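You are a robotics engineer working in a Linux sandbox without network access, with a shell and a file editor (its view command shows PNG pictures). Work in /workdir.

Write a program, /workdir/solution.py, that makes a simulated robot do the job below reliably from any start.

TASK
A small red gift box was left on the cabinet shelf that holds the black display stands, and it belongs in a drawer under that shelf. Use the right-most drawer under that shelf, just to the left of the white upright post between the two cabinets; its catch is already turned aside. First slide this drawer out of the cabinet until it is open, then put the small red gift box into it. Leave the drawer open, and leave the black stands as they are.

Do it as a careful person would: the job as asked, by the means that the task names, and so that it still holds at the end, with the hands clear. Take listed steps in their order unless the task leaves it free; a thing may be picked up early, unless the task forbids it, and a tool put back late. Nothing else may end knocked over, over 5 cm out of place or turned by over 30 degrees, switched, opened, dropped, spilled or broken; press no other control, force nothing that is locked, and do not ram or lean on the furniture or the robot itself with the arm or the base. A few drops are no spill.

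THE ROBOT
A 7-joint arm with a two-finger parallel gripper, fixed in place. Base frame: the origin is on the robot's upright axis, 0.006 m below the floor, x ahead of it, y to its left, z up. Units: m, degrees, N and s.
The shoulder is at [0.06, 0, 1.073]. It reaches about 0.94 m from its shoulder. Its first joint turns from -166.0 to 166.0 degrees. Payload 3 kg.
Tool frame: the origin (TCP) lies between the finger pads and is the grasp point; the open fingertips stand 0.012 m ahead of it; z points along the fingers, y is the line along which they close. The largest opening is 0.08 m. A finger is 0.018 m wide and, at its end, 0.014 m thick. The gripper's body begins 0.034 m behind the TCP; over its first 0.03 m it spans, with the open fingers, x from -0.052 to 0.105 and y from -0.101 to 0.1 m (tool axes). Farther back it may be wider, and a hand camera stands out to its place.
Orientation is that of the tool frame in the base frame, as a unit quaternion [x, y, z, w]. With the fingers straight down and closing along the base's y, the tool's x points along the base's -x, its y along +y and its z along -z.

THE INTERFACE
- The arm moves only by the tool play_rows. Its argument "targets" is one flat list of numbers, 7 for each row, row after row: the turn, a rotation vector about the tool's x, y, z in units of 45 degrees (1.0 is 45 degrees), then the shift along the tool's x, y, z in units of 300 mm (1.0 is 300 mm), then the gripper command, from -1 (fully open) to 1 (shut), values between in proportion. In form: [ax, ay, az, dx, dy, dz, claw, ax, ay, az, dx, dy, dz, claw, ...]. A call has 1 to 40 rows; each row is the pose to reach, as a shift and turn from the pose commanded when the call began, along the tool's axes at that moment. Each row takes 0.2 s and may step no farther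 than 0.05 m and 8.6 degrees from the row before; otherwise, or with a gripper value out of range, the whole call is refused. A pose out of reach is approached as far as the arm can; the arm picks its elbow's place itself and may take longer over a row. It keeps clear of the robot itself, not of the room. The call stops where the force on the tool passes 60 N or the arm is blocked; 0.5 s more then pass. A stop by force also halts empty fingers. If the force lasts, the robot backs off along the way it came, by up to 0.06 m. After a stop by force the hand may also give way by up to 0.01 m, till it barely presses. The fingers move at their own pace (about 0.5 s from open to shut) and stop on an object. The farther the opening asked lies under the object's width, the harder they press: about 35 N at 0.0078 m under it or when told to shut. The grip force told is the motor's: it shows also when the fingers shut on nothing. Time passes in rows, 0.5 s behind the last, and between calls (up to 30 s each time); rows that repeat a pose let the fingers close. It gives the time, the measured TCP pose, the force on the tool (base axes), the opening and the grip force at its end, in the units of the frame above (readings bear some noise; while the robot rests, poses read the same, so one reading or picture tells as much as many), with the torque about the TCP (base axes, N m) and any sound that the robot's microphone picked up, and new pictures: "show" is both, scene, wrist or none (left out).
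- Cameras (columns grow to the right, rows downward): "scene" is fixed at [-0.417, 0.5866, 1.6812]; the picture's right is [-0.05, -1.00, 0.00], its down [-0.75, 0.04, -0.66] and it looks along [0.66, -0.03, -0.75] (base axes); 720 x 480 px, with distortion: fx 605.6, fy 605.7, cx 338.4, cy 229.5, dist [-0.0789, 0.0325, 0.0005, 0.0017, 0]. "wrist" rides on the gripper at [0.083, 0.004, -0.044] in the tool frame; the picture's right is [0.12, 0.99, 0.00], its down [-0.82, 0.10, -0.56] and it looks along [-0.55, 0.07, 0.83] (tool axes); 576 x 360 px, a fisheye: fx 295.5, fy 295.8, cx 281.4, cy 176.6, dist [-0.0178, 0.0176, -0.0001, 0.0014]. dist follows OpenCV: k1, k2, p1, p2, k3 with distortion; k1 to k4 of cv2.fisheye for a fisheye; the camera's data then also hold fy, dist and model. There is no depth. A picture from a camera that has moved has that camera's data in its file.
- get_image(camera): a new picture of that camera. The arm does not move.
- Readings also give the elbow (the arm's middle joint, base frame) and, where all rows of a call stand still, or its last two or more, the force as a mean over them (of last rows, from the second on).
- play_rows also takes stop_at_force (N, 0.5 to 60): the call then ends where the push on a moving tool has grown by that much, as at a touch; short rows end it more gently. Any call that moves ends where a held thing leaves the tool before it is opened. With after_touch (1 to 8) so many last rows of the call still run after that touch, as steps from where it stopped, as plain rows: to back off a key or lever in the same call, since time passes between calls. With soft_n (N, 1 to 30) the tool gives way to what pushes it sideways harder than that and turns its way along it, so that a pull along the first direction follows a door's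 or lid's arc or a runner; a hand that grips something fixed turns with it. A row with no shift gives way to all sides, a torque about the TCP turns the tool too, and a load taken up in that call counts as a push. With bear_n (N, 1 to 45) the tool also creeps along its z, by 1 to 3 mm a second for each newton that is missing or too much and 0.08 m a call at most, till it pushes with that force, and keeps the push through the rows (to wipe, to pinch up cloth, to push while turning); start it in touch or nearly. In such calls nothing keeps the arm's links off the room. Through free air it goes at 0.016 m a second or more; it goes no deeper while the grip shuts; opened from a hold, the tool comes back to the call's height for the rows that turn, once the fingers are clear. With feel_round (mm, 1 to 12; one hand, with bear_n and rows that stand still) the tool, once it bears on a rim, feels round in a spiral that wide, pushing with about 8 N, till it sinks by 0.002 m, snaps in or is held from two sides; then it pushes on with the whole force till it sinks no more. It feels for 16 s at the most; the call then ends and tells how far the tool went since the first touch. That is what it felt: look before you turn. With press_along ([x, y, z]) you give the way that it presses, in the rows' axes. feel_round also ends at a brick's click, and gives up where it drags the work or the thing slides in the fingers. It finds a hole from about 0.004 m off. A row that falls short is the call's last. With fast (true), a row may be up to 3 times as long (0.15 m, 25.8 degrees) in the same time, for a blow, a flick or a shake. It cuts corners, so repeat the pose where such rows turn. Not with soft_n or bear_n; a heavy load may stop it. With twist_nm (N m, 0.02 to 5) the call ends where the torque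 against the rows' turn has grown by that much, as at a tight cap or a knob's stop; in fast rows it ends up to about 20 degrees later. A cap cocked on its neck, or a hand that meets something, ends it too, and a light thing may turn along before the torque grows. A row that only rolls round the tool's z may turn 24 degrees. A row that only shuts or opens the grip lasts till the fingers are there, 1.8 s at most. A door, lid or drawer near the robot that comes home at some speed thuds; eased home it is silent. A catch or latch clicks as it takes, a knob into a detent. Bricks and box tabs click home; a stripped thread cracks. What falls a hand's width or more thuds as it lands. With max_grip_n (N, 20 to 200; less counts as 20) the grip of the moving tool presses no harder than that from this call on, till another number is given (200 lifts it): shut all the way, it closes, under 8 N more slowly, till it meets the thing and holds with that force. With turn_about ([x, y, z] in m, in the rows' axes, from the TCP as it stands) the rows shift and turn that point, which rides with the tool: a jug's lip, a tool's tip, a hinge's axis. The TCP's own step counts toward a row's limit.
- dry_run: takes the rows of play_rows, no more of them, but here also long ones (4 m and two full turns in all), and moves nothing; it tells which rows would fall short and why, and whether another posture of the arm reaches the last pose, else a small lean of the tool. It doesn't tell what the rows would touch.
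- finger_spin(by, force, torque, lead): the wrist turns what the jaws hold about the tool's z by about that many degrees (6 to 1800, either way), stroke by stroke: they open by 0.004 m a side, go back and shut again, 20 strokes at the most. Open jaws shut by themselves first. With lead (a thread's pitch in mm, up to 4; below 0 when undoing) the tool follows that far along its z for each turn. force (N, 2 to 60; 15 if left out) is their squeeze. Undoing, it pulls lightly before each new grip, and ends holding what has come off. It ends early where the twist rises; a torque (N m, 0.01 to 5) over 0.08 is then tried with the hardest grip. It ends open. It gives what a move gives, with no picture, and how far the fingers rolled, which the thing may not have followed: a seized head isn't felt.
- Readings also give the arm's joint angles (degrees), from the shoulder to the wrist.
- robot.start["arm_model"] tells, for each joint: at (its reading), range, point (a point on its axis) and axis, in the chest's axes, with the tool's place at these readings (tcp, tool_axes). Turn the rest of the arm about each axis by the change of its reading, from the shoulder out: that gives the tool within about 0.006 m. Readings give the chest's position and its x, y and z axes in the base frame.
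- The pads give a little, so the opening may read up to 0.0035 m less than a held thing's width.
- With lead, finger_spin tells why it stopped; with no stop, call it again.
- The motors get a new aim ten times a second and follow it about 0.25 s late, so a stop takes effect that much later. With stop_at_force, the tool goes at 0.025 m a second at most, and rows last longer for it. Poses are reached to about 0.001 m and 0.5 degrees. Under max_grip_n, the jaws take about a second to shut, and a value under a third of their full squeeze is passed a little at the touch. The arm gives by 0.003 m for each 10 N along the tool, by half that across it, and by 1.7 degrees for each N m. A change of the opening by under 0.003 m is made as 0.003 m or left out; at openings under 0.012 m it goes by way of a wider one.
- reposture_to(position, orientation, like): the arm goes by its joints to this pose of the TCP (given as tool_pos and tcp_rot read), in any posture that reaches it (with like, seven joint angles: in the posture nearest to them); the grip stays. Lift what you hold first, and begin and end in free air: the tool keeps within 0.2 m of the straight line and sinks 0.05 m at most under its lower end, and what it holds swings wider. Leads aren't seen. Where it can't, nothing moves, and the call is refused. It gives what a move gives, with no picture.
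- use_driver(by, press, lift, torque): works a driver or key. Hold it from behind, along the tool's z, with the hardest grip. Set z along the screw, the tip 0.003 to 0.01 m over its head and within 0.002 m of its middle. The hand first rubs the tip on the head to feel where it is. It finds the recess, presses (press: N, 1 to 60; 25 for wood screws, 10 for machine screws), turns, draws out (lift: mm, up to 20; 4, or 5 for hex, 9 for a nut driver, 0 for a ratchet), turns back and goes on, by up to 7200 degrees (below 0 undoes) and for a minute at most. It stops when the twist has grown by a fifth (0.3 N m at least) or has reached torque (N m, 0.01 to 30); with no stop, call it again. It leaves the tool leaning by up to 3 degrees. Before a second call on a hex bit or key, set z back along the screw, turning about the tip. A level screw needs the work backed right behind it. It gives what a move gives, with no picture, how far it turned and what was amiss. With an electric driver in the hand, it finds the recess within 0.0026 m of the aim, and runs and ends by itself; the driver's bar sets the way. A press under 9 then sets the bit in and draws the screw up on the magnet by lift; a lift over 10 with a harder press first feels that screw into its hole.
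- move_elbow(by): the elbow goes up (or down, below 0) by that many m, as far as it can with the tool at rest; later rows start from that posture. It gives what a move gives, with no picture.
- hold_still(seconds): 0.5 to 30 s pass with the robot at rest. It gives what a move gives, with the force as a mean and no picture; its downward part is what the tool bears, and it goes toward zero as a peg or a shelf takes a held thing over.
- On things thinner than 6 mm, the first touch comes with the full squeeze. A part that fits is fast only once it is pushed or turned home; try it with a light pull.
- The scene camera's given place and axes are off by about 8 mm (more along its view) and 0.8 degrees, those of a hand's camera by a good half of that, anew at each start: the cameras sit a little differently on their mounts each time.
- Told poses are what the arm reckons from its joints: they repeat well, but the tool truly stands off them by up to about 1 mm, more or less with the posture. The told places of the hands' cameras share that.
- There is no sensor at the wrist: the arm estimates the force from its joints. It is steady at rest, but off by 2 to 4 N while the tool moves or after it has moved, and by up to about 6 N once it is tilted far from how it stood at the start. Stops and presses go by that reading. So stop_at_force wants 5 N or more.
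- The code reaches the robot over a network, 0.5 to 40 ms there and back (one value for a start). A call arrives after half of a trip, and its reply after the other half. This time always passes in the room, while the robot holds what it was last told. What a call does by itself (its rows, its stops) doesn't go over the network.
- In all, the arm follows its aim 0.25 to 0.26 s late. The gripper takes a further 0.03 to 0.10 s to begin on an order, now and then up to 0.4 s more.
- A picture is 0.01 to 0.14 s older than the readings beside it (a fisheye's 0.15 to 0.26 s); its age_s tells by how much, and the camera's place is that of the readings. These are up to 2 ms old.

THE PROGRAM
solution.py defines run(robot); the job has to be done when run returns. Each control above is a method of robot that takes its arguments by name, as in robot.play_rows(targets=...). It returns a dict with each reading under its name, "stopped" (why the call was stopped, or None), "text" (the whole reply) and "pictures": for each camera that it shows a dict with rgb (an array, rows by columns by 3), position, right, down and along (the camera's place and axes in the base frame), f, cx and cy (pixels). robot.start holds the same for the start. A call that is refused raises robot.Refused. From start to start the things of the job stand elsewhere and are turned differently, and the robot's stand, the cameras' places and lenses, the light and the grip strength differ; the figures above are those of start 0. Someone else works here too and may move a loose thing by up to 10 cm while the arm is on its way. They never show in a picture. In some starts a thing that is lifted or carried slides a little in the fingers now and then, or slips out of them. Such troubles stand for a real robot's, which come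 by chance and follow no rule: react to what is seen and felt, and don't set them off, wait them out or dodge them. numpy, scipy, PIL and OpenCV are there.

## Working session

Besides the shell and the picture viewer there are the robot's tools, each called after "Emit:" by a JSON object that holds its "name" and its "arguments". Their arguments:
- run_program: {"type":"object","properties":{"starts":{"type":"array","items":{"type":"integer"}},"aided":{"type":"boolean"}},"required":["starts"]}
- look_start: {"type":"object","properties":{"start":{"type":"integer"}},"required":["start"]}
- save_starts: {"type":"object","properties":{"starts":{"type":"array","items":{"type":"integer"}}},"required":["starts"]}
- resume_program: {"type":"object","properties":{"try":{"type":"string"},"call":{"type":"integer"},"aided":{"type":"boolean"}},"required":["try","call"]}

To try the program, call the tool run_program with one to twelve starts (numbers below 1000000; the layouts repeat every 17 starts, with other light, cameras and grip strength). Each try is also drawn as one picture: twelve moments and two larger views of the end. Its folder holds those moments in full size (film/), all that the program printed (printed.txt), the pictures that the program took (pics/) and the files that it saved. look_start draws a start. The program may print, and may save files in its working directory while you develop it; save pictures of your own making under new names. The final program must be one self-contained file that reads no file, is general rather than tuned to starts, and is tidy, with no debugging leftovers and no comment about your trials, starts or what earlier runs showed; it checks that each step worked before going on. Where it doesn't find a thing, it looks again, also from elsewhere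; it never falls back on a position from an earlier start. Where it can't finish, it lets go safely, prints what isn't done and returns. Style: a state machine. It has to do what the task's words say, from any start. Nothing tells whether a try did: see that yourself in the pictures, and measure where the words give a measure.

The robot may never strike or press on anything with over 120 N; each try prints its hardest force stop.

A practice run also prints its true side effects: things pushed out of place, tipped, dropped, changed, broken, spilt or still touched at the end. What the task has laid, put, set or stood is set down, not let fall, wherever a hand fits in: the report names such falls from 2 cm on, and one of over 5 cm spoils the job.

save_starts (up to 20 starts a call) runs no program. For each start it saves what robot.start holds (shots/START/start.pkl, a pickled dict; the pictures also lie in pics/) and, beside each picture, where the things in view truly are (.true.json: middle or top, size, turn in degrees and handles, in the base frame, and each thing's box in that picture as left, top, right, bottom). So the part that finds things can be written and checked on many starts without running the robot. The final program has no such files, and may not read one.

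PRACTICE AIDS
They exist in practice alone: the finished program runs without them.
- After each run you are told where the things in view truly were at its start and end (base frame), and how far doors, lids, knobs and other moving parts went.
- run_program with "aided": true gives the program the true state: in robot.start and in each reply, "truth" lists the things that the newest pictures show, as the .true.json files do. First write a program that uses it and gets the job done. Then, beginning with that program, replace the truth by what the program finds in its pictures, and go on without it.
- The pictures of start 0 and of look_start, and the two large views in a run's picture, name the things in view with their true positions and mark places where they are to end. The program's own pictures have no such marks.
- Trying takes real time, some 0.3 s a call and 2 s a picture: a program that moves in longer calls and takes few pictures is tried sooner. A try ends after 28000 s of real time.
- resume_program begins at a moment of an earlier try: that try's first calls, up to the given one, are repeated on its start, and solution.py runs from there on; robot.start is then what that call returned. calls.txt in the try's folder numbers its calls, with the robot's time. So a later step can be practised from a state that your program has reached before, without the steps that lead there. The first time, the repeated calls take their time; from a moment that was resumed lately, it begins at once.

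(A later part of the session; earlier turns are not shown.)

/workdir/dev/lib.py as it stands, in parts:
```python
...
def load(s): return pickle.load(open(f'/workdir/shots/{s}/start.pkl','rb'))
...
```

View /workdir/runs/027_start168/film.png

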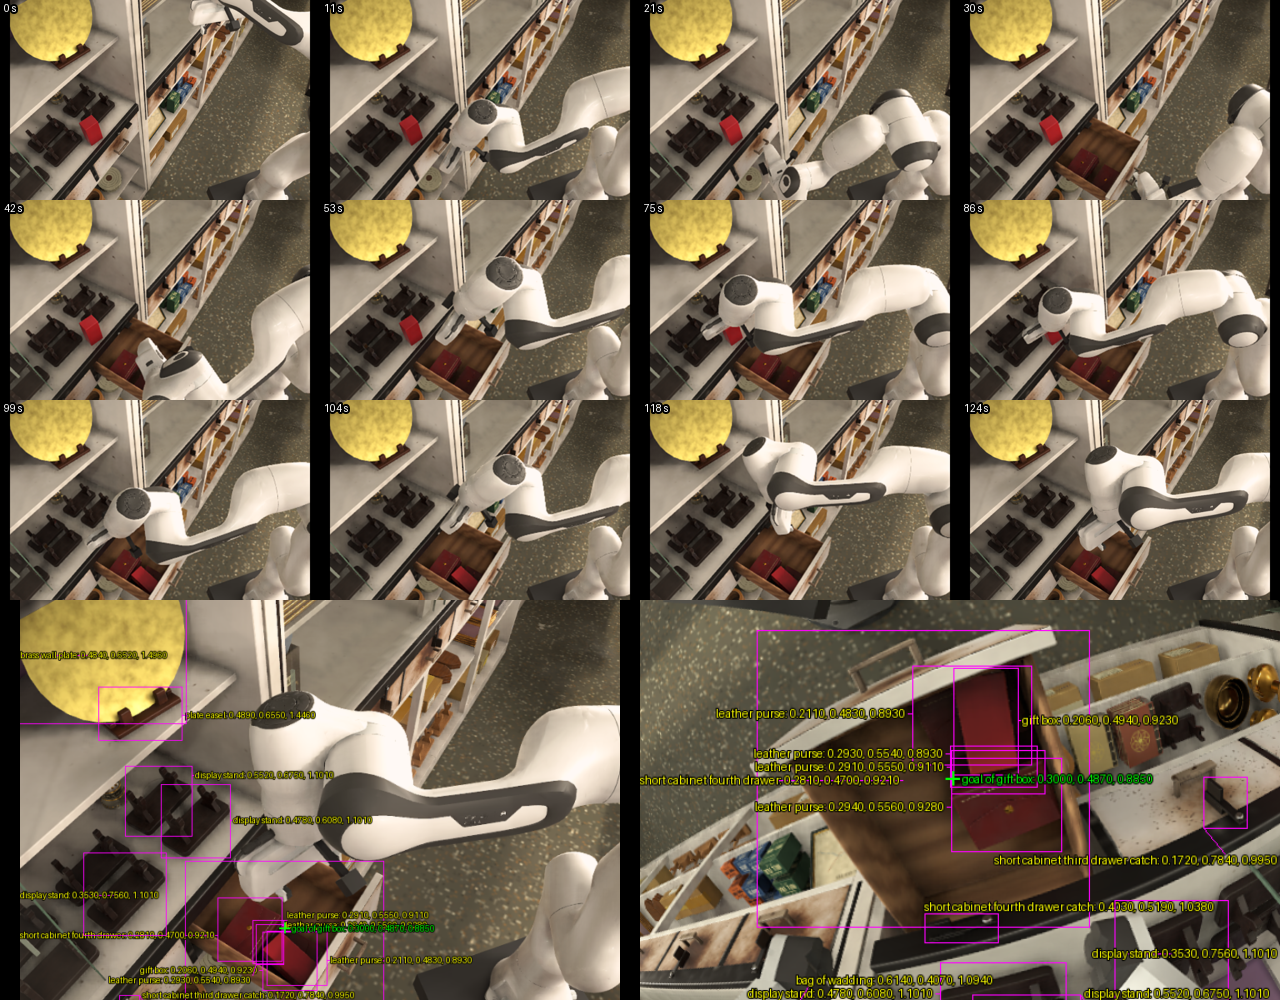

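```bash
cd /workdir && ls runs/027_start168 runs/027_start168/pics; cut -c1-260 runs/027_start168/calls.txt | sed -n 40,70p; cat src/73_see_hold.py
```

```text
runs/027_start168:
calls.txt
film
film.png
pics
printed.txt
solution.py

runs/027_start168/pics:
000_scene.json
000_scene.png
000_wrist.json
000_wrist.png
003_wrist.json
003_wrist.png
005_wrist.json
005_wrist.png
009_wrist.json
009_wrist.png
013_wrist.json
013_wrist.png
033_wrist.json
033_wrist.png
037_wrist.json
037_wrist.png
040_wrist.json
040_wrist.png
043_wrist.json
043_wrist.png
045_wrist.json
045_wrist.png
047_wrist.json
047_wrist.png
050_wrist.json
050_wrist.png
052_wrist.json
052_wrist.png
056_wrist.json
056_wrist.png
058_wrist.json
058_wrist.png
061_wrist.json
061_wrist.png
064_wrist.json
064_wrist.png
066_wrist.json
066_wrist.png
068_wrist.json
068_wrist.png
071_wrist.json
071_wrist.png
072_wrist.json
072_wrist.png
082_wrist.json
082_wrist.png
084_wrist.json
084_wrist.png
086_wrist.json
086_wrist.png
089_wrist.json
089_wrist.png
091_wrist.json
091_wrist.png
093_wrist.json
093_wrist.png
097_wrist.json
097_wrist.png
099_wrist.json
099_wrist.png
40 59.4 s play_rows
41 60.7 s play_rows
42 61.4 s play_rows
43 75.2 s reposture_to
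44 77.0 s play_rows
45 77.7 s play_rows
46 79.9 s play_rows
47 80.6 s play_rows
48 83.0 s play_rows
49 83.7 s play_rows
50 85.6 s play_rows
51 86.4 s play_rows
52 87.8 s play_rows
53 88.5 s play_rows
54 89.8 s play_rows
55 90.5 s play_rows
56 93.0 s play_rows
57 93.7 s play_rows
58 94.8 s play_rows
59 96.3 s play_rows
60 97.4 s play_rows
61 98.8 s play_rows
62 100.7 s play_rows
63 102.2 s play_rows
64 103.7 s reposture_to
65 104.4 s play_rows
66 105.2 s play_rows
67 106.3 s play_rows
68 107.0 s play_rows
69 108.1 s play_rows
70 108.9 s play_rows
# ------------------------------------------------------- watching the box in the fingers

CLOSING = np.array([0.0, 1.0, 0.0])


class Hold:
    """A box in the fingers. Boxes and views are in tool axes here.

    So close up, the camera's small errors put the box off its place in the picture.
    Its look is therefore followed apart, and only the changes are passed on to the box.
    """

    def __init__(self, box, view):
        normal = box.axes[:, np.argmax(np.abs(box.axes[1]))]
        squaring_up = np.degrees(np.sign(normal[1]) * np.cross(normal, CLOSING))
        guesses = grid(*[(-0.003, 0, 0.003)] * 3, np.linspace(0, 1, 7))
        motions = np.c_[guesses[:, :3], guesses[:, 3:] * squaring_up]
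        motion, self.score = best_motion(box, view, motions)
        self.box, self.look = box, box.moved(*motion)

    def follow(self, view, down):
        """Tell whether the box has slid or swung between the pads, and take that in."""
        guesses = grid(0.003 * np.arange(-1, 14), 0.003 * np.arange(-3, 4), range(-30, 31, 3))
        shifts = guesses[:, :2] @ [down, np.cross(CLOSING, down)]
        motion, score = best_motion(self.look, view, np.c_[shifts, guesses[:, 2:] * CLOSING])
        unmoved = edge_scores(self.look, view, edge_field(view, 1), np.zeros((1, 6)))[0]
        look = self.look.moved(*motion)
        moved_by = np.linalg.norm(look.at(CORNERS) - self.look.at(CORNERS), axis=1).mean()
        if score < 0.4 * self.score or unmoved > 0.7 * score or moved_by < 0.006:
            return False
        self.box, self.look = self.box.moved(*motion), look
        return True

    @property
    def shallow(self):
        return self.box.distance(np.zeros((1, 3)))[0] > -0.008


def edge_field(view, blur):
    """Edge normals as doubled angles, in which faint edges count nearly as much as strong ones."""
    down, right = np.gradient(np.log(view.smooth + 20), axis=(0, 1))
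    doubled = ((right + 1j * down) ** 2).sum(2)
    doubled /= np.abs(doubled) + 1e-4
    return blur * cv2.GaussianBlur(np.dstack([doubled.real, doubled.imag]), (0, 0), blur)


def edge_scores(box, view, field, motions):
    """How well a box's edges lie on the field's after each motion (shift, then rotation vector)."""
    shift, swing = motions[:, :3], Rotation.from_rotvec(motions[:, 3:], degrees=True).as_matrix()
    eye = (view.position @ swing - shift - box.centre) @ box.axes
    score = 0
    for k, a, b in BOX_EDGES:
        points = box.at(np.roll(grid(np.linspace(-0.5, 0.5, 9), (a,), (b,)), k, 1))
        pixels = view.project((points + shift[:, None]) @ swing.transpose(0, 2, 1))
        steps = np.diff(pixels, axis=1) @ (1, 1j)
        normals = sample(field, (pixels[:, 1:] + pixels[:, :-1]) / 2) @ (1, 1j)
        match = -(normals * np.exp(-2j * np.angle(steps))).real - 0.3 * (normals != 0)
        # An edge shows if one of its faces does, and merges with the outline if one is edge-on.
        less, more = np.sort([2 * side * eye[:, j] - box.size[j] / 2
                              for j, side in ((k - 2, a), (k - 1, b))], 0)
        weight = np.where(less > 0, np.minimum(less / 0.012, 1) ** 2, more > 0)
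        score += weight * (match * np.abs(steps)).sum(1)
    return score - 2 * np.linalg.norm(motions[:, 3:], axis=1)


def best_motion(box, view, motions):
    """Refine guessed motions of a box on ever sharper edges; gives the best with its score."""
    random = np.random.default_rng(0)
    score = edge_scores(box, view, edge_field(view, 5), motions)
    for blur, count in ((5, 300), (3.5, 150), (2.5, 80), (1.5, 40), (1, 20)):
        field, motions = edge_field(view, blur), motions[np.argsort(-score)[:count]]
        for _ in range(4):
            jitter = random.normal(0, (2e-4, 1e-4, 2e-4, 0.05, 0.2, 0.05), (8, *motions.shape))
            tries = np.concatenate([[motions], motions + blur * jitter])
            scores = edge_scores(box, view, field, tries.reshape(-1, 6)).reshape(len(tries), -1)
            motions, score = tries[scores.argmax(0), np.arange(len(motions))], scores.max(0)
    shift, swing = motions[np.argmax(score)].reshape(2, 3)
    swing = Rotation.from_rotvec(swing, degrees=True).as_matrix()
    return (swing @ shift, swing), score.max()
```

```bash
cd /workdir && python3 - <<'E'
import cv2,numpy as np,json
ims=[]
for n in ('061','064','066','068','071','072'):
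    im=cv2.imread(f'runs/027_start168/pics/{n}_wrist.png'); j=json.load(open(f'runs/027_start168/pics/{n}_wrist.json'))
    print(n,j.get('position'))
    cv2.putText(im,n,(5,20),0,0.7,(0,255,255),2); ims.append(im)
cv2.imwrite('dev/m168.png',np.vstack([np.hstack(ims[:3]),np.hstack(ims[3:])]))
E
cat src/50_plan.py
```

```text
061 [0.2677, 0.5991, 1.1435]
064 [0.2679, 0.599, 1.1429]
066 [0.2675, 0.5992, 1.1786]
068 [0.2571, 0.5894, 1.1776]
071 [0.1851, 0.526, 1.1771]
072 [0.1851, 0.526, 1.177]
# ----------------------------------------------------------------------------- planning

OPEN = 0.08
HANDLE_GAP = 0.04
APPROACH, LIFT = 0.08, 0.035
LINK_MARGIN, HAND_MARGIN, TRANSIT_EXTRA = 0.02, 0.015, 0.01
JOINT_WEIGHTS = np.array([1, 1, 1, 1, 0.5, 0.5, 0.25])


@dataclass
class Room:
    """What is known to be in the way."""
    cabinet: Cabinet = None
    box: Box = None
    on_shelf: cKDTree = None
    in_tray: cKDTree = None
    doubt: float = 0.0
    assumed: tuple = WHOLE_SHELF

    def distance(self, points):
        nearest = np.full(points.shape[:-1], 0.15)
        if self.cabinet:
            blocks = [*self.cabinet.blocks(), *self.assumed]
            nearest = block_distance(self.cabinet.nominal(points), blocks) * self.cabinet.scale
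        if self.box:
            nearest = np.minimum(nearest, self.box.distance(points))
        for things in (self.on_shelf, self.in_tray):
            if things is not None:
                nearest = np.minimum(nearest, things.query(points, distance_upper_bound=0.12)[0])
        return nearest - self.doubt

    def around(self, pos, rot, spheres):
        """Least room left around spheres that ride on the tool, for poses of any shape."""
        centres = pos[..., None, :] + spheres[:, :3] @ np.swapaxes(rot, -1, -2)
        return (self.distance(centres) - spheres[:, 3]).min(-1)


def hand_spheres(gap):
    return np.vstack([HAND_SPHERES, finger_spheres(gap)])


def tightness(room):
    """Cost of passing something this closely; infinite where it would touch."""
    return np.where(room > 0.001, 6 * np.exp(-np.maximum(room, 0) / 0.007), np.inf)


def subdivide(pos, rot, parts):
    """Poses along the straight legs between waypoints, shaped (candidates, waypoints, ...)."""
    positions, rotations = [pos[:, 0]], [rot[:, 0]]
    for k in range(pos.shape[1] - 1):
        swing = Rotation.from_matrix(rot[:, k + 1] @ rot[:, k].transpose(0, 2, 1)).as_rotvec()
        for t in np.arange(1, parts + 1) / parts:
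            positions.append(pos[:, k] + t * (pos[:, k + 1] - pos[:, k]))
            rotations.append(Rotation.from_rotvec(t * swing).as_matrix() @ rot[:, k])
    return np.stack(positions, 1), np.stack(rotations, 1)


class Planner:
    """Finds postures and joint routes that keep the arm off the room and off itself."""

    def __init__(self, model, room):
        self.model, self.room = model, room
        self.random = np.random.default_rng(0)

    def link_room(self, q):
        """The links' clearances beyond the margin: from the room, the stand and the trunk."""
        m = self.model
        pos, rot, links = m.body(q)
        hand = pos[:, None] + HAND_SPHERES[:, :3] @ rot.transpose(0, 2, 1)
        centres = np.concatenate([links, hand], 1)
        radii = np.r_[m.radii, HAND_SPHERES[:, 3]]
        outer, far = (np.r_[part, np.ones(len(HAND_SPHERES), bool)] for part in (~m.trunk, m.wrist))
        apart = np.linalg.norm(centres[:, far, None] - links[:, None, m.trunk], axis=-1)
        return np.stack([
            (self.room.distance(links[:, ~m.trunk]) - m.radii[~m.trunk]).min(1),
            *((block_distance(centres[:, outer], [block]) - radii[outer]).min(1)
              for block in ROBOT_BLOCKS),
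            (apart - radii[far, None] - m.radii[m.trunk]).min((1, 2))], 1) - LINK_MARGIN

    def choose(self, pos, rot, cost, q_now, seeds=10):
        """Pick the best of the candidate tool paths that the arm can follow.

        Returns its poses and its first posture. With one seed the path has to
        begin from the present posture, and half the usual margins will do.
        """
        for k, posture in self.followable(pos, rot, cost, q_now, seeds):
            return list(zip(pos[k], rot[k])), posture
        raise StepFailed("the arm has no free way there")

    def followable(self, pos, rot, cost, q_now, seeds=10, batch=40):
        """The index and first posture of each path that the arm can follow, good ones first."""
        order = np.argsort(cost)[:np.isfinite(cost).sum()]
        margins = 1.0 if seeds > 1 else 0.5
        for first in range(0, min(len(order), 16 * batch), batch):
            picks = np.repeat(order[first:first + batch], seeds)
            q = self._seeds(pos[picks, 0])
            q[::seeds] = q_now
            q_first, effort = self._follow(*subdivide(pos[picks], rot[picks], 4), q, margins)
            total = cost[picks] + effort + 0.25 * np.linalg.norm(q_first - q_now, axis=1)
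            while np.isfinite(total).any():
                best = np.argmin(total)
                yield picks[best], q_first[best]
                total[picks == picks[best]] = np.inf

    def _seeds(self, targets):
        spread = self.random.uniform(-1, 1, (len(targets), 7)) * [50, 30, 50, 20, 140, 45, 150]
        q = np.radians([0, 10, 0, 120, 0, 55, -45] + spread)
        away = targets - self.model.shoulder
        q[:, 0] += np.arctan2(away[:, 1], away[:, 0])
        return q

    def _follow(self, pos, rot, seeds, margins):
        """First postures of the paths, and a cost that is infinite where one cannot be followed."""
        m = self.model
        q_first, arrived = m.solve(pos[:, 0], rot[:, 0], seeds, 40)
        alive = np.flatnonzero(arrived)
        q, worst = q_first[alive], np.zeros(len(alive))
        for k in range(pos.shape[1]):
            if not len(alive):
                break
            before = q
            q, arrived = m.solve(pos[alive, k], rot[alive, k], before, 10)
            jump = np.degrees(np.abs(q - before)[:, :6].max(1))
            joints, links = m.joint_room(q), self.link_room(q).min(1)
            closeness = 3 * np.exp(-joints / 12) + np.exp(-np.maximum(links, -0.1) / 0.02)
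            worst = np.maximum(worst, closeness + (jump / 25) ** 2 + 0.4 * q[:, 2] ** 2)
            free = (joints > 8 * margins) & (links > LINK_MARGIN * (margins - 1))
            good = arrived & free & (jump < 30)
            alive, q, worst = alive[good], q[good], worst[good]
        effort = np.full(len(pos), np.inf)
        effort[alive] = worst
        return q_first, effort

    def clearances(self, q, spheres):
        """The links' clearances, and the hand's from the room, beyond their margins."""
        pos, rot, _ = self.model.body(q)
        return np.c_[self.link_room(q), self.room.around(pos, rot, spheres) - HAND_MARGIN]

    def way_into_the_open(self, q, spheres):
        """The short straight shift of the tool that frees a cramped arm best."""
        pos, rot, _ = self.model.body(q[None])
        shifts = 0.06 * unit(grid(*[(-1, -0.4, 0, 0.4, 1)] * 3))
        q, cost = np.tile(q, (len(shifts), 1)), 0
        for t in (0.15, 0.3, 0.5, 0.75, 1):
            q, arrived = self.model.solve(pos + t * shifts, rot, q)
            cost += np.where(arrived, np.exp(-self.clearances(q, spheres) / 0.015).sum(1), np.inf)
        return shifts[np.argmin(cost)]

    def route(self, q_from, q_to, spheres):
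        """Postures that lead to q_to along straight lines in joint space."""
        def advance(a, b):
            """The farthest free posture on the way from a to b: b itself if all is free."""
            q = np.linspace(a, b, int(np.abs(b - a).max() / 0.03) + 2)
            from_ends = np.linalg.norm(q[:, None] - ends, axis=-1, keepdims=True)
            needed = np.minimum((end_room - 0.005 + 0.03 * from_ends).min(1), TRANSIT_EXTRA)
            blocked = (self.clearances(q, spheres) < needed).any(1)
            return q[int(0.8 * np.argmax(blocked))] if blocked.any() else b

        def shortened(corners):
            """The route with its corners cut, in reverse order."""
            ahead = [q for a, b in zip(corners, corners[1:]) for q in np.linspace(a, b, 4)[1:]]
            kept = corners[:1]
            while ahead:
                skip = next((k for k in range(len(ahead) - 1, 0, -1)
                             if advance(kept[-1], ahead[k]) is ahead[k]), 0)
                kept.append(ahead[skip])
                ahead = ahead[skip + 1:]
            return kept[::-1]

        def length(corners):
            return np.linalg.norm(np.diff(corners, axis=0) * JOINT_WEIGHTS, axis=1).sum()

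        ends = np.array([q_from, q_to])
        end_room = self.clearances(ends, spheres)
        return min((shortened(shortened(self._connect(q_from, q_to, advance))) for _ in range(3)),
                   key=length)[1:]

    def _connect(self, q_from, q_to, advance):
        """RRT-Connect. It aims by turns close to its trees and within slowly widening bounds."""
        def grow(tree, aim):
            tips = np.array([path[-1] for path in tree])
            path = tree[np.argmin(np.linalg.norm((tips - aim) * JOINT_WEIGHTS, axis=1))]
            tree.append(path + [advance(path[-1], aim)])
            return tree[-1][-1]

        trees, tip = [[[q_from]], [[q_to]]], q_to
        for attempt in range(3000):
            tree, slack = trees[attempt % 2], min(0.2 + attempt / 150, 1.6)
            if grow(tree, tip) is tip:
                return trees[0][-1] + trees[1][-1][-2::-1]
            low, high = np.minimum(q_from, q_to) - slack, np.maximum(q_from, q_to) + slack
            if attempt % 4 > 1:
                node = tree[self.random.integers(len(tree))][-1]
                low, high = node - 0.2 / JOINT_WEIGHTS, node + 0.2 / JOINT_WEIGHTS
            aim = self.random.uniform(low, high)
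            tip = grow(tree, np.clip(aim, self.model.low + 0.15, self.model.high - 0.15))
        raise StepFailed("no free route between two postures")


def view_paths(room, eye, target, sweep, camera_pos, camera_axes):
    """Paths that aim the wrist camera at a target from about that eye, then shift it by sweep."""
    paths = []
    for roll, *shift in grid((0, -25, 25, -60, 60), *[(0, -0.05, 0.05)] * 2, (0, 0.05, 0.1)):
        along = unit(target - eye - shift)
        right = unit(np.cross(UP, along))
        rot = np.c_[right, np.cross(along, right), along] @ turn("z", roll) @ camera_axes
        pos = eye + shift - rot @ camera_pos
        paths.append(([pos, pos + sweep], [rot, rot], abs(roll) / 60 + 20 * np.linalg.norm(shift)))
    pos, rot, cost = columns(paths)
    clear = room.around(*subdivide(pos, rot, 4), hand_spheres(OPEN)).min(1)
    return pos, rot, cost + tightness(clear - 0.02)


def handle_pulls(room):
    """Paths (before the handle, at it, pulled out) that pinch the bar from above and below."""
    cabinet = room.cabinet
    stops = [end for end in (TRAVEL, 0.19, 0.16, 0.13, 0.11) if end > cabinet.opening + 0.005]
    options = grid(range(-40, 41, 10), (0, 6, 12), (-90, 90), stops)
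    rot = np.array([cabinet.axes @ tool_axes(*option[:3]) for option in options])
    grip = np.tile(cabinet.in_drawer((0, 0, 0)), (len(rot), 1))
    end = cabinet.at(-options[:, 3:] * (1, 0, 0))
    pos = np.stack([grip - 0.06 * rot[:, :, 2], grip, end, end - 0.028 * cabinet.axes[:, 0]], 1)
    cost = 0.5 * tightness(room.around(grip, rot, hand_spheres(HANDLE_GAP)))
    cost += (options[:, 0] / 50) ** 2 + np.where(options[:, 3] < TRAVEL, 8 - 25 * options[:, 3], 0)
    return pos, np.repeat(rot[:, None], 4, 1), cost


def front_pulls(room):
    """Paths (above, behind the front panel, pulled out) that draw the drawer with shut fingers."""
    cabinet = room.cabinet
    options = grid((-0.04, 0, 0.04), (80, 90), (0, 180))
    rot = np.array([cabinet.axes @ tool_axes(0, pitch, roll) for _, pitch, roll in options])
    behind = cabinet.in_drawer(grid((FRONT_BACK_X + 0.026,), options[:, 0], (FRONT_TOP - 0.004,)))
    end = behind - (TRAVEL - cabinet.opening + 0.02) * cabinet.scale * cabinet.axes[:, 0]
    pos = np.stack([behind + 0.07 * UP, behind, end, end + 0.07 * UP], 1)
    cost = tightness(room.around(behind, rot, hand_spheres(0.02))) + 5 * np.abs(options[:, 0])
    return pos, np.repeat(rot[:, None], 4, 1), cost


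def box_grips(room, gap, cramped):
    """Paths (before the box, at it) to a grip from above on two opposite faces.

    Where it is cramped, the jaws may come less deep and turned about the box's long axis.
    """
    skews, depths = (range(-24, 25, 8), (0.020, 0.014, 0.009)) if cramped else ((0,), (0.020,))
    box = room.box
    up, height = box.upright()
    grips = []
    for k, sign, skew in itertools.product(range(3), (1, -1), skews):
        across = sign * box.axes[:, k]
        if abs(across @ up) > 0.5 or box.size[k] > gap:
            continue
        askew = Rotation.from_rotvec(np.radians(skew) * box.axes[:, box.size.argmax()]).as_matrix()
        for lean, depth in grid(range(-55, 56, 5), depths):
            along = Rotation.from_rotvec(np.radians(lean) * across).apply(-up)
            grips.append((box.centre + (height / 2 - depth) * askew @ up,
                          askew @ np.c_[np.cross(across, along), across, along],
                          ((depths[0] - depth) / 0.004) ** 2 + 0.15 * abs(skew)))
    pos, rot, cost = columns(grips)
    way, way_rot = np.stack([pos - APPROACH * rot[:, :, 2], pos], 1), np.stack([rot, rot], 1)
    others = replace(room, box=None).around(*subdivide(way, way_rot, 5), hand_spheres(gap)).min(1)
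    itself = Room(box=box).around(pos, rot, hand_spheres(gap))
    camera_on_top = rot[:, 2, 0] > 0
    return way, way_rot, cost + tightness(others) + 0.1 * tightness(itself) + 0.5 * camera_on_top


def set_downs(room, pos, rot, held, spots, haste):
    """Tool poses that rest a held box on one of the spots, with their costs, the best first.

    Haste favours a short way there. A box that hangs askew may keep a little of its tilt.
    Only where the hand does not fit in so deep, the poses lie as little higher as it needs.
    """
    seen = replace(room, assumed=())
    spots = spots[seen.distance(spots + 0.03 * UP) > held.size.min() / 2 + 0.003]
    up, height = held.moved(pos, rot).upright()
    righting = Rotation.align_vectors(UP, up)[0].as_rotvec(degrees=True)
    most_tilt = min(int(np.linalg.norm(righting)), 12)
    spins, tilts = grid(range(-120, 121, 10), range(0, most_tilt + 1, 6)).T
    swings = (Rotation.from_rotvec(spins[:, None] * UP, degrees=True)
              * Rotation.from_rotvec(righting - tilts[:, None] * unit(righting), degrees=True))
    end_rot = swings.as_matrix() @ rot
    end = spots[:, None] + height / 2 * UP - end_rot @ held.centre
    box_cost = tightness(seen.around(end + 0.025 * UP, end_rot, box_spheres(held))) + tilts / 2
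    box_cost += haste * (np.abs(spins) / 30 + np.linalg.norm((end - pos)[..., :2], axis=-1) / 0.05)
    for rise in (0, 0.015, 0.03, 0.042):
        hand_room = room.around(end + rise * UP, end_rot, hand_spheres(0.07))
        cost = box_cost + tightness(hand_room) + 400 * rise
        if np.isfinite(cost).any():
            return [(end[cost[:, k].argmin(), k] + rise * UP, end_rot[k], cost[:, k].min())
                    for k in np.argsort(cost.min(0))]
    raise StepFailed("there is no room to set the box down")


def ways_into_drawer(room, pos, rot, held, count):
    """Paths for a held box: up, off the stands, aside, out, over a bare spot and down.

    Those on which the shelf or the drawer is always under the box are preferred.
    """
    cabinet, room, box = room.cabinet, replace(room, box=None), held.moved(pos, rot)
    floor = grid(np.arange(0.09, 0.225, 0.01), np.arange(-0.08, 0.085, 0.01), (TRAY_FLOOR,))
    ends = set_downs(room, pos, rot, held, cabinet.in_drawer(floor), 0.1)[:count]
    x, y, z = cabinet.nominal(box.centre)
    bottom = cabinet.nominal(box.at(CORNERS))[:, 2].min()
    ground = SHELF_Z if x > -0.04 and z > SHELF_Z else TRAY_FLOOR
    off, out, aside = min(0, SHELF_STRIP_X - x), min(0, -0.045 - x), np.clip(y, -0.07, 0.07) - y
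    # How much of the way aside is done before and after the box comes out over the rail.
    shares = ((1, 1), (0.7, 0.9), (0.5, 0.75), (0.5, 0.5), (0, 0))
    paths = []
    for clearance, (early, late) in itertools.product((LIFT, 2 * LIFT, LIFT / 3), shares):
        up = max(0, ground + clearance - bottom)
        shifts = [(0, 0, up), (off, 0, up), (off, early * aside, up), (out, late * aside, up)]
        corners = pos + cabinet.scale * (shifts @ cabinet.axes.T)
        beside = abs(y + (early + late) / 2 * aside) - TRAY_HALF
        penalty = np.clip(beside / 0.025, 0, 2) - 0.5 * early
        penalty += (clearance > LIFT) + 4 * (clearance < LIFT)
        for spot, spot_rot, spot_cost in ends:
            paths.append(([pos, *corners, np.r_[spot[:2], corners[0, 2]], spot],
                          [rot] * 5 + [spot_rot] * 2, spot_cost + penalty))
    return with_load(room, held, paths)


def ways_onto_shelf(room, pos, rot, held):
    """Paths for a held box: up if it has to travel, over the shelf's front strip and down."""
    cabinet, room, box = room.cabinet, replace(room, box=None), held.moved(pos, rot)
    x, y, _ = cabinet.nominal(box.centre)
    strip = grid((SHELF_STRIP_X,), np.arange(-0.08, 0.23, 0.02), (SHELF_Z,))
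    spots = cabinet.at(np.vstack([strip, (max(x, 0.035), y, SHELF_Z)]))
    paths = []
    for spot, spot_rot, cost in set_downs(room, pos, rot, held, spots, 2.0):
        level = max(pos[2], spot[2] + min(np.linalg.norm((spot - pos)[:2]), LIFT))
        paths.append(([pos, np.r_[pos[:2], level], np.r_[spot[:2], level], spot],
                      [rot] * 2 + [spot_rot] * 2, cost))
    return with_load(room, held, paths)


def with_load(room, held, paths):
    """The paths, with the cost of what hand and box pass between lifting and setting down."""
    way, way_rot, cost = columns(paths)
    fine, fine_rot = subdivide(way[:, 1:], way_rot[:, 1:], 4)
    hand = room.around(fine[:, :-1], fine_rot[:, :-1], hand_spheres(0.055)).min(1)
    fine[..., 2] = np.maximum(fine[..., 2], fine[:, -1:, 2] + 0.025)
    load = replace(room, assumed=()).around(fine, fine_rot, box_spheres(held)).min(1)
    return way, way_rot, cost + 0.5 * tightness(np.minimum(hand, load))


def pick_and_place(planner, q_now, gap, cramped):
    """Paths from before a grip on the box, through the grip, to its place in the drawer."""
    room, paths = planner.room, []
    grips = box_grips(room, gap, cramped)
    for k, _ in itertools.islice(planner.followable(*grips, q_now), 24):
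        (before, pos), (rot, _), grip_cost = (part[k] for part in grips)
        with suppress(StepFailed):
            carries = ways_into_drawer(room, pos, rot, room.box.seen_from(pos, rot), 3)
            paths += [([before, *way], [rot, *way_rot], grip_cost + cost)
                      for way, way_rot, cost in zip(*carries)]
    if not paths:
        raise StepFailed("the hand has no room to take the box and set it down")
    return columns(paths)


def box_spheres(held):
    """Points on a held box, as spheres of no size in tool axes."""
    points = held.at(grid(*[(-0.5, 0, 0.5)] * 3))
    return np.c_[points, np.zeros(len(points))]
```

View /workdir/dev/m168.png

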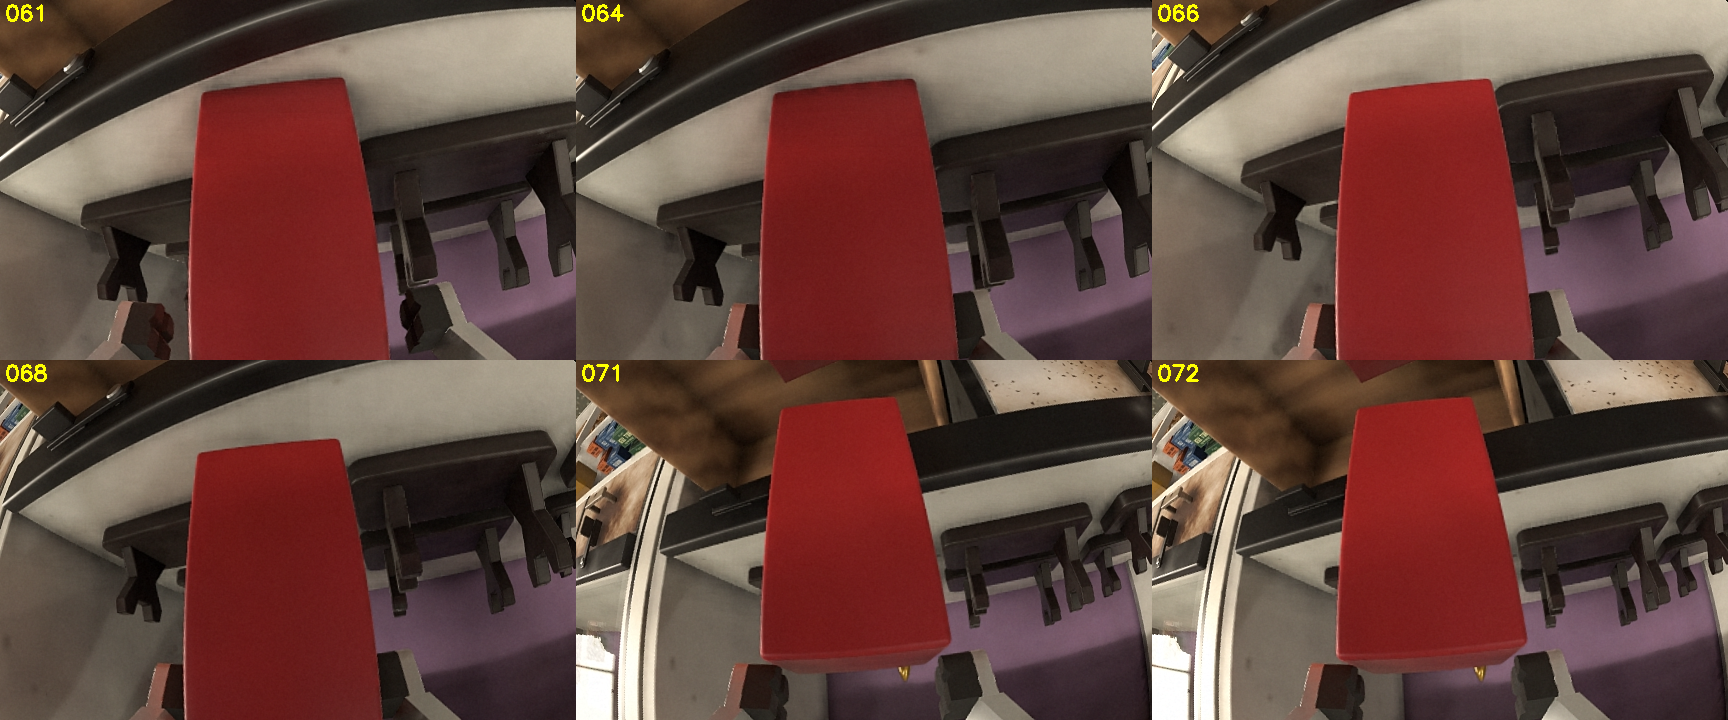

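```bash
cd /workdir && cat src/20_cabinet.py src/30_box.py src/72_see_box.py src/74_see_clutter.py; sed -n 1,40p src/40_kin.py; cat dev/x_drop.py dev/logger.py dev/notes.py; ls runs | grep 026; ls runs/026_start1*/ | head -30
```

```text
# -------------------------------------------------------------------------- the cabinet

HANDLE_HEIGHT, HANDLE_THICKNESS = 0.90, 0.016
TRAVEL = 0.25
SHELF_Z, SHELF_STRIP_X = 0.115, 0.048
FRONT_X, FRONT_BACK_X, FRONT_HALF, FRONT_LOW, FRONT_TOP = 0.025, 0.040, 0.14, -0.062, 0.0755
TRAY_X, TRAY_BACK_X, TRAY_HALF, TRAY_FLOOR, TRAY_TOP = 0.050, 0.283, 0.116, -0.052, 0.045

# Parts of the shelf's space to keep out of: all of it, as high as a box whose place is
# unknown, or only where the low front and the high back prongs of the stands may be.
WHOLE_SHELF = (((0.0, -3, SHELF_Z), (1, 3, 0.4)),)
BOX_HIGH = (((0.0, -3, SHELF_Z), (1, 3, 0.225)),)
STANDS = (((0.085, -3, 0), (1, 3, 0.175)), ((0.125, -3, 0), (1, 3, 0.208)))


@dataclass
class Cabinet:
    origin: np.ndarray
    yaw: float
    scale: float
    opening: float = 0.0

    @property
    def axes(self):
        return turn("z", self.yaw)

    def at(self, nominal):
        """Base-frame position of nominal cabinet coordinates."""
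        return self.origin + self.scale * np.asarray(nominal, float) @ self.axes.T

    def in_drawer(self, nominal):
        """The same for coordinates that slide with the drawer."""
        return self.at(np.asarray(nominal, float) - (self.opening, 0, 0))

    def nominal(self, points):
        return (points - self.origin) @ self.axes / self.scale

    def hides(self, points, eye):
        """Which of the base-frame points the furniture hides from that eye."""
        sight_lines = points + np.linspace(0.03, 0.97, 50)[:, None, None] * (eye - points)
        return block_distance(self.nominal(sight_lines), self.blocks()).min(0) < 0

    def drawer_blocks(self):
        wall = TRAY_HALF + 0.01
        return np.array([
            [(FRONT_X, -FRONT_HALF, FRONT_LOW), (FRONT_BACK_X, FRONT_HALF, FRONT_TOP)],
            [(FRONT_BACK_X, -wall, FRONT_LOW), (TRAY_X, wall, TRAY_TOP)],
            [(FRONT_BACK_X, -wall, FRONT_LOW), (TRAY_BACK_X, -TRAY_HALF, TRAY_TOP)],
            [(FRONT_BACK_X, TRAY_HALF, FRONT_LOW), (TRAY_BACK_X, wall, TRAY_TOP)],
            [(FRONT_BACK_X, -wall, FRONT_LOW), (TRAY_BACK_X, wall, TRAY_FLOOR)],
            [(-0.003, -0.035, -0.008), (FRONT_X, 0.035, 0.008)]]) - (self.opening, 0, 0)

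    def blocks(self):
        """The furniture as (low corner, high corner) blocks in nominal coordinates."""
        return np.concatenate([self.drawer_blocks(), [
            [(FRONT_X, -3, -2), (1, 3, SHELF_Z)],           # body
            [(0.013, -3, FRONT_TOP), (0.04, 3, 0.12)],      # black rail
            [(-0.008, -0.07, 0.086), (0.02, -0.03, 0.106)],  # tab of the turned catch
            [(0.006, -0.07, 0.086), (0.02, 0.012, 0.106)],  # its arm
            [(-0.008, 0.25, -0.01), (0.03, 3, 0.106)],      # handles and catches to the left
            [(-0.008, -3, -0.01), (0.03, -0.3, 0.106)],     # and to the right
            [(0.018, -3, -2), (1, -0.139, 3)],              # post and long cabinet
            [(0.03, 0.286, 0), (1, 3, 3)],                  # glass doors
            [(0.065, -3, 0.394), (1, 3, 3)],                # upper shelf and what it holds
            [(0.0, -3, 0.66), (1, 3, 3)],                   # top frame
            [(0.3, -3, -2), (1, 3, 3)],                     # back wall
            [(-3, -3, -2), (-1.1, 3, 0.25)]]])              # seats across the aisle


# ------------------------------------------------------------------------- the gift box

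BOX_SIZE = np.array([0.04, 0.05, 0.10])
CORNERS = grid(*[(-0.5, 0.5)] * 3)
# Each edge by the axis it runs along and its place on the two axes that follow.
BOX_EDGES = list(itertools.product(range(3), (-0.5, 0.5), (-0.5, 0.5)))


@dataclass
class Box:
    centre: np.ndarray
    axes: np.ndarray
    size: np.ndarray

    def at(self, fractions):
        return self.centre + (fractions * self.size) @ self.axes.T

    def distance(self, points):
        block = np.array([[-self.size / 2, self.size / 2]])
        return block_distance((points - self.centre) @ self.axes, block)

    def moved(self, pos, rot):
        return Box(pos + rot @ self.centre, rot @ self.axes, self.size)

    def seen_from(self, pos, rot):
        return self.moved(-rot.T @ pos, rot.T)

    def upright(self):
        """The box's axis that points most nearly up, and the height along it."""
        k = np.argmax(np.abs(self.axes[2]))
        return self.axes[:, k] * np.sign(self.axes[2, k]), self.size[k]


# ---------------------------------------------------------------------- finding the box

def outline(box, eye):
    """Points on the box's silhouette as fractions of its size, with their edges' axes."""
    seen_from = (eye - box.centre) @ box.axes / box.size
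    points, along = [], []
    for k, a, b in BOX_EDGES:
        if (seen_from[k - 2] / a > 1) != (seen_from[k - 1] / b > 1):
            for t in np.linspace(-0.42, 0.42, int(box.size[k] / 0.005)):
                points.append(np.roll((t, a, b), k))
                along.append(np.eye(3)[k])
    return np.reshape(points, (-1, 3)), np.reshape(along, (-1, 3))


def fit_box(guess, views, shift=0.02, swing=0.3, size=0.0):
    """Fit the box to red outlines. The doubts (m, radians, share) may be given per box axis."""
    def unpack(x):
        return Box(guess.centre + guess.axes @ (shift * x[:3]),
                   guess.axes @ Rotation.from_rotvec(swing * x[3:6]).as_matrix(),
                   guess.size * np.exp(size * np.clip(x[6:], -5, 5)))

    def pixels(x):
        box = unpack(x)
        return [view.project(box.at(points)) for view, (points, _) in zip(views, outlines)]

    def misses(x):
        return np.concatenate([trace.misses(p) for trace, p in zip(traces, pixels(x))])

    x = np.zeros(9)
    for reach in (0.02, 0.014, 0.009, 0.006, 0.004, 0.004):
        box = unpack(x)
        outlines = [outline(box, view.position) for view in views]
        traces = [view.trace(view.redness, box.at(points), along @ box.axes.T,
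                             (points * (1 - along)) @ box.axes.T, reach)
                  for view, (points, along) in zip(views, outlines)]
        x = robust_step(misses, lambda x: x, x, 250 * reach)
    return Fit(unpack(x), [trace.in_sight for trace in traces],
               [trace.matches(p, 1.5) for trace, p in zip(traces, pixels(x))])


def red_places(views, places):
    """Middles of the lumps among the places that look red in all pictures, reddest first."""
    seen = [(view, view.project(places)) for view in views]
    shown = np.array([view.shows(pixels) for view, pixels in seen])
    red = np.where(shown, [sample(view.redness, pixels) for view, pixels in seen], 255).min(0)
    red[shown.sum(0) < max(2, len(views) / 2)] = 0
    for _ in range(3):
        if red.max() < 70:
            return
        middle = places[np.argmax(red)]
        for _ in range(3):
            near = np.linalg.norm(places - middle, axis=1) < 0.07
            middle = np.average(places[near], axis=0, weights=red[near] ** 6)
        red[near] = 0
        yield middle


def search_box(cabinet, views, low, high):
    """Fits of a box that rests on any face within a nominal block, the best one first."""
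    places = cabinet.at(grid(*(np.arange(a, b, 0.008) for a, b in zip(low, high))))
    fits = [fit_box(Box(middle, turn("z", yaw), np.roll(BOX_SIZE, face) * cabinet.scale),
                    views, swing=np.array([0.1, 0.1, 0.4]), size=0.03)
            for middle in red_places(views, places)
            for face in range(3) for yaw in range(0, 180, 30)]
    return [fit for fit in sorted(fits, key=lambda fit: -fit.merit) if fit.agreement > 0.55
            and np.allclose(np.sort(fit.thing.size), BOX_SIZE * cabinet.scale, rtol=0.15)
            and block_distance(cabinet.nominal(fit.thing.centre), [(low, high)]) < 0]


# ----------------------------------------------------------------- finding other things

def stereo_points(left, right, target):
    """Points on the sharp edges that two pictures both show around a target."""
    baseline = right.position - left.position
    across = unit(baseline)
    down = unit(np.cross(target - left.position, across))
    axes = np.array([across, down, np.cross(across, down)])
    focal, span = 230.0, 192
    pixels = np.stack(np.meshgrid(np.arange(-230.0 - span, 230), np.arange(-200.0, 200)), -1)
    offsets, images, shown = [], [], []
    for view in (left, right):
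        x, _, z = axes @ (target - view.position)
        offsets.append(np.array([focal * x / z + (span / 2 if view is right else 0), 0]))
        rays = np.dstack([(pixels + offsets[-1]) / focal, np.ones(pixels.shape[:2])]) @ axes
        seen = view.project(view.position + rays)
        shown.append(cv2.erode(view.shows(seen).astype(np.uint8), np.ones((7, 7))))
        images.append(sample(cv2.GaussianBlur(view.rgb, (0, 0), 0.8), seen))
    matcher = cv2.StereoSGBM_create(0, span, 5, 400, 2400, disp12MaxDiff=1, uniquenessRatio=15,
                                    speckleWindowSize=120, speckleRange=2,
                                    mode=cv2.STEREO_SGBM_MODE_HH)
    shift = matcher.compute(*images) / 16
    disparity = shift + offsets[0][0] - offsets[1][0]
    sharp = np.abs(cv2.Sobel(np.log(images[0] + np.float32(20)), -1, 1, 0)).max(2) > 0.3
    good = (shift > 0) & (disparity > 8) & sharp & (shown[0] > 0)
    rays = np.c_[pixels[good] + offsets[0], np.full(good.sum(), focal)] @ axes
    return left.position + rays * np.linalg.norm(baseline) / disparity[good, None]


def things_on_shelf(cabinet, box, views):
    """Points on whatever else stands on the shelf, from pictures taken along a line."""
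    low, high, clouds = (0.025, -0.13, SHELF_Z + 0.015), (0.28, 0.3, 0.38), []
    for left, right in zip(views, views[1:]):
        points = stereo_points(left, right, box.centre + 0.04 * UP)
        nominal = cabinet.nominal(points)
        inside = ((nominal > low) & (nominal < high)).all(1)
        clouds.append(points[inside & (box.distance(points) > 0.018)])
    points = np.vstack(clouds)
    votes = sum(cKDTree(cloud).query(points, k=[4])[0][:, 0] < 0.006 for cloud in clouds)
    points = 0.003 * np.unique(np.round(points[votes >= 2] / 0.003), axis=0)
    # What is tall may go on beyond the pictures.
    tall = points[cabinet.nominal(points)[:, 2] > 0.27]
    return np.vstack([points] + [tall + rise * UP for rise in (0.03, 0.06, 0.09)])


def things_in_tray(cabinet, views):
    """Points over those parts of the drawer's floor that no picture shows as bare wood."""
    def tint(view, points):
        return np.diff(np.log(sample(view.smooth, view.project(points)) + 2))

    def in_sight(view, points):
        return view.shows(view.project(points)) & ~cabinet.hides(points, view.position)

    depths = np.arange(TRAY_X + 0.008, TRAY_BACK_X, 0.006)
    across = np.linspace(0.008 - TRAY_HALF, TRAY_HALF - 0.008, 37)
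    floor = cabinet.in_drawer(grid(depths, across, (TRAY_FLOOR,)))
    walls = cabinet.in_drawer(grid(depths, (-TRAY_HALF, TRAY_HALF), (0.015, 0.03)))
    bare = np.zeros(len(floor), bool)
    for view in views:
        if in_sight(view, walls).any():
            wood = np.median(tint(view, walls[in_sight(view, walls)]), 0)
            bare |= in_sight(view, floor) & (np.abs(tint(view, floor) - wood) < (0.12, 0.3)).all(1)
    bare = cv2.medianBlur(bare.reshape(len(depths), -1).astype(np.uint8), 3).ravel() > 0
    return np.vstack([floor[~bare] + cabinet.scale * rise * UP for rise in (0.01, 0.03, 0.05)])


# --------------------------------------------------------------------------- kinematics

# Spheres (x, y, z, radius) that cover the hand without its fingers, in tool axes.
HAND_SPHERES = np.array(
    [(0, y, -0.053, 0.022) for y in np.linspace(-0.081, 0.081, 7)]
    + [(0, y, -0.082, 0.030) for y in (-0.074, -0.037, 0, 0.037, 0.074)]
    + [(0, -0.064, -0.120, 0.028), (0, 0.076, -0.108, 0.024), (0, 0, -0.130, 0.048)]
    + [(0.088, 0, -0.051, 0.022), (0.050, 0, -0.070, 0.012)]
    + [(-0.040, y, z, 0.015) for y in (-0.011, 0.011) for z in (-0.045, -0.068)])

# The robot's own stand, foot and camera mast as (low corner, high corner) in the base frame.
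ROBOT_BLOCKS = np.array([
    [(-0.23, -0.16, 0.00), (0.18, 0.23, 0.745)],
    [(-0.10, -0.09, 0.70), (0.14, 0.09, 0.88)],
    [(-0.20, 0.14, 0.70), (-0.14, 0.20, 1.60)],
    [(-0.25, 0.08, 1.50), (-0.07, 0.29, 1.64)]])


def finger_spheres(gap):
    side = gap / 2
    return np.array([(0, sign * (side + out), z, r) for sign in (-1, 1) for out, z, r in
                     ((0.007, 0.003, 0.010), (0.011, -0.012, 0.011), (0.016, -0.027, 0.012))])


def block_distance(points, blocks):
    """Signed distance from points (..., 3) to the nearest axis-aligned block."""
    coordinates = np.ascontiguousarray(np.moveaxis(points, -1, 0))
    nearest = np.inf
    for low, high in blocks:
        x, y, z = (np.maximum(a - c, c - b) for c, a, b in zip(coordinates, low, high))
        outside = np.sqrt(sum(np.maximum(beyond, 0) ** 2 for beyond in (x, y, z)))
        nearest = np.minimum(nearest, outside + np.minimum(np.maximum(np.maximum(x, y), z), 0))
    return nearest


class ArmModel:
    """Kinematics for many postures at once; joint angles are rows of radians."""

    def __init__(self, start):
        model = start["arm_model"]

_ca=Job.carry
def _c(self):
    if self.visits[State.CARRY]==1:
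        a=self.arm; *cs,(sp,sr)=self.way
        for p,r in cs[:-1]:
            if not a.is_at(p,r,.003): a.free_line(p,r,.06)
        t=(self.cabinet.yaw*37.7)%1
        if t>.35: a.free_line(a.pos+min(1,t*1.2)*(cs[-1][0]-a.pos),None,.06)
        a.grip(OPEN); a.grip(0); raise StepFailed('let fall on purpose')
    return _ca(self)
Job.carry=_c
_rb=Job.retrieve_box
def _r(self):
    b=self.room.box; c=self.cabinet; print('fallen',b.centre,c.nominal(b.centre),'long',b.axes[:,b.size.argmax()]@c.axes,'up',b.upright()[0][2].round(2))
    _pk.dump((vars(c),vars(b),self.room.on_shelf.data,self.room.in_tray.data,self.mount,len(LOG.log)),open('fallen%d.pkl'%self.visits[self.state],'wb'))
    return _rb(self)
Job.retrieve_box=_r

import pickle as _pk, time as _tm
np.set_printoptions(precision=4,suppress=True,linewidth=200)
class _Log:
    def __init__(s,r): s._r=r; s.start=r.start; s.Refused=r.Refused; s.log=[('start',{},s._slim(r.start))]; s.f=open('trace.txt','w'); s.last=r.start; s.seen={}; s._t(r.start)
    def _slim(s,rep): return {k:v for k,v in rep.items() if k not in('scene','wrist')}
    def _t(s,rep):
        if rep.get('truth'): s.truth=rep['truth']
    def __getattr__(s,n):
        fn=getattr(s._r,n)
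        def g(**kw):
            o={k:v for k,v in kw.items() if k not in('targets','position','orientation','like')}
            try: rep=fn(**kw)
            except s.Refused as e: print('REFUSED',n,e,file=s.f); raise
            s.log.append((n,kw,s._slim(rep))); s.last=rep; s._t(rep)
            dq=np.abs(np.array(kw['like'])-rep['joint angles']).max().round(1) if 'like' in kw else len(kw.get('targets',[]))//7
            print(len(s.log)-1,rep.get('clock'),n[:4],dq,o or '',rep.get('tool_pos'),[round(x) for x in rep.get('joint angles',[])],rep.get('ft_force'),rep.get('finger_gap'),rep.get('gripper_force'),rep['stopped'] or '',[l for l in rep['text'].split('\n') if 'sound' in l or 'heard' in l] or '',file=s.f,flush=True)
            return rep
        return g
    def note(s,*a): print('#',*a,file=s.f,flush=True); s.log[-1][2].setdefault('notes',[]).append(a)
_run=run
def run(robot):
    global LOG
    LOG=_Log(robot)
    try: _run(LOG)
    finally:
        _pk.dump(LOG.log,open('log.pkl','wb')); LOG.note('cpu',_tm.process_time())

def _wrap_state(name):
    fn=getattr(Job,name)
    def g(self,*a,**k):
        LOG.note(name.upper(),'cpu %.1f'%_tm.process_time()); r=fn(self,*a,**k)
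        c=self.cabinet
        if name in('measure_cabinet','find_cabinet','pull_handle','check_drawer'): LOG.note('cab',c.origin,round(c.yaw,2),round(c.scale,4),round(c.opening,4),self.mount)
        if name=='find_box':
            LOG.note('box',self.room.box.centre,c.nominal(self.room.box.centre),self.room.box.size,self.room.on_shelf.n)
            _pk.dump((vars(c),vars(self.room.box),self.room.on_shelf.data,self.room.in_tray.data,self.mount,len(LOG.log)),open('room.pkl','wb'))
        return r
    setattr(Job,name,g)
for _s in State:
    if _s is not State.DONE: _wrap_state(_s.name.lower())
026_start134
026_start139
026_start143
026_start146
026_start152
026_start159
runs/026_start134/:
calls.txt
fallen1.pkl
fallen2.pkl
fallen3.pkl
film
film.png
log.pkl
pics
printed.txt
room.pkl
solution.py
trace.txt

runs/026_start139/:
calls.txt
fallen1.pkl
fallen2.pkl
fallen3.pkl
film
film.png
log.pkl
pics
printed.txt
room.pkl
solution.py
trace.txt

runs/026_start143/:
calls.txt
```

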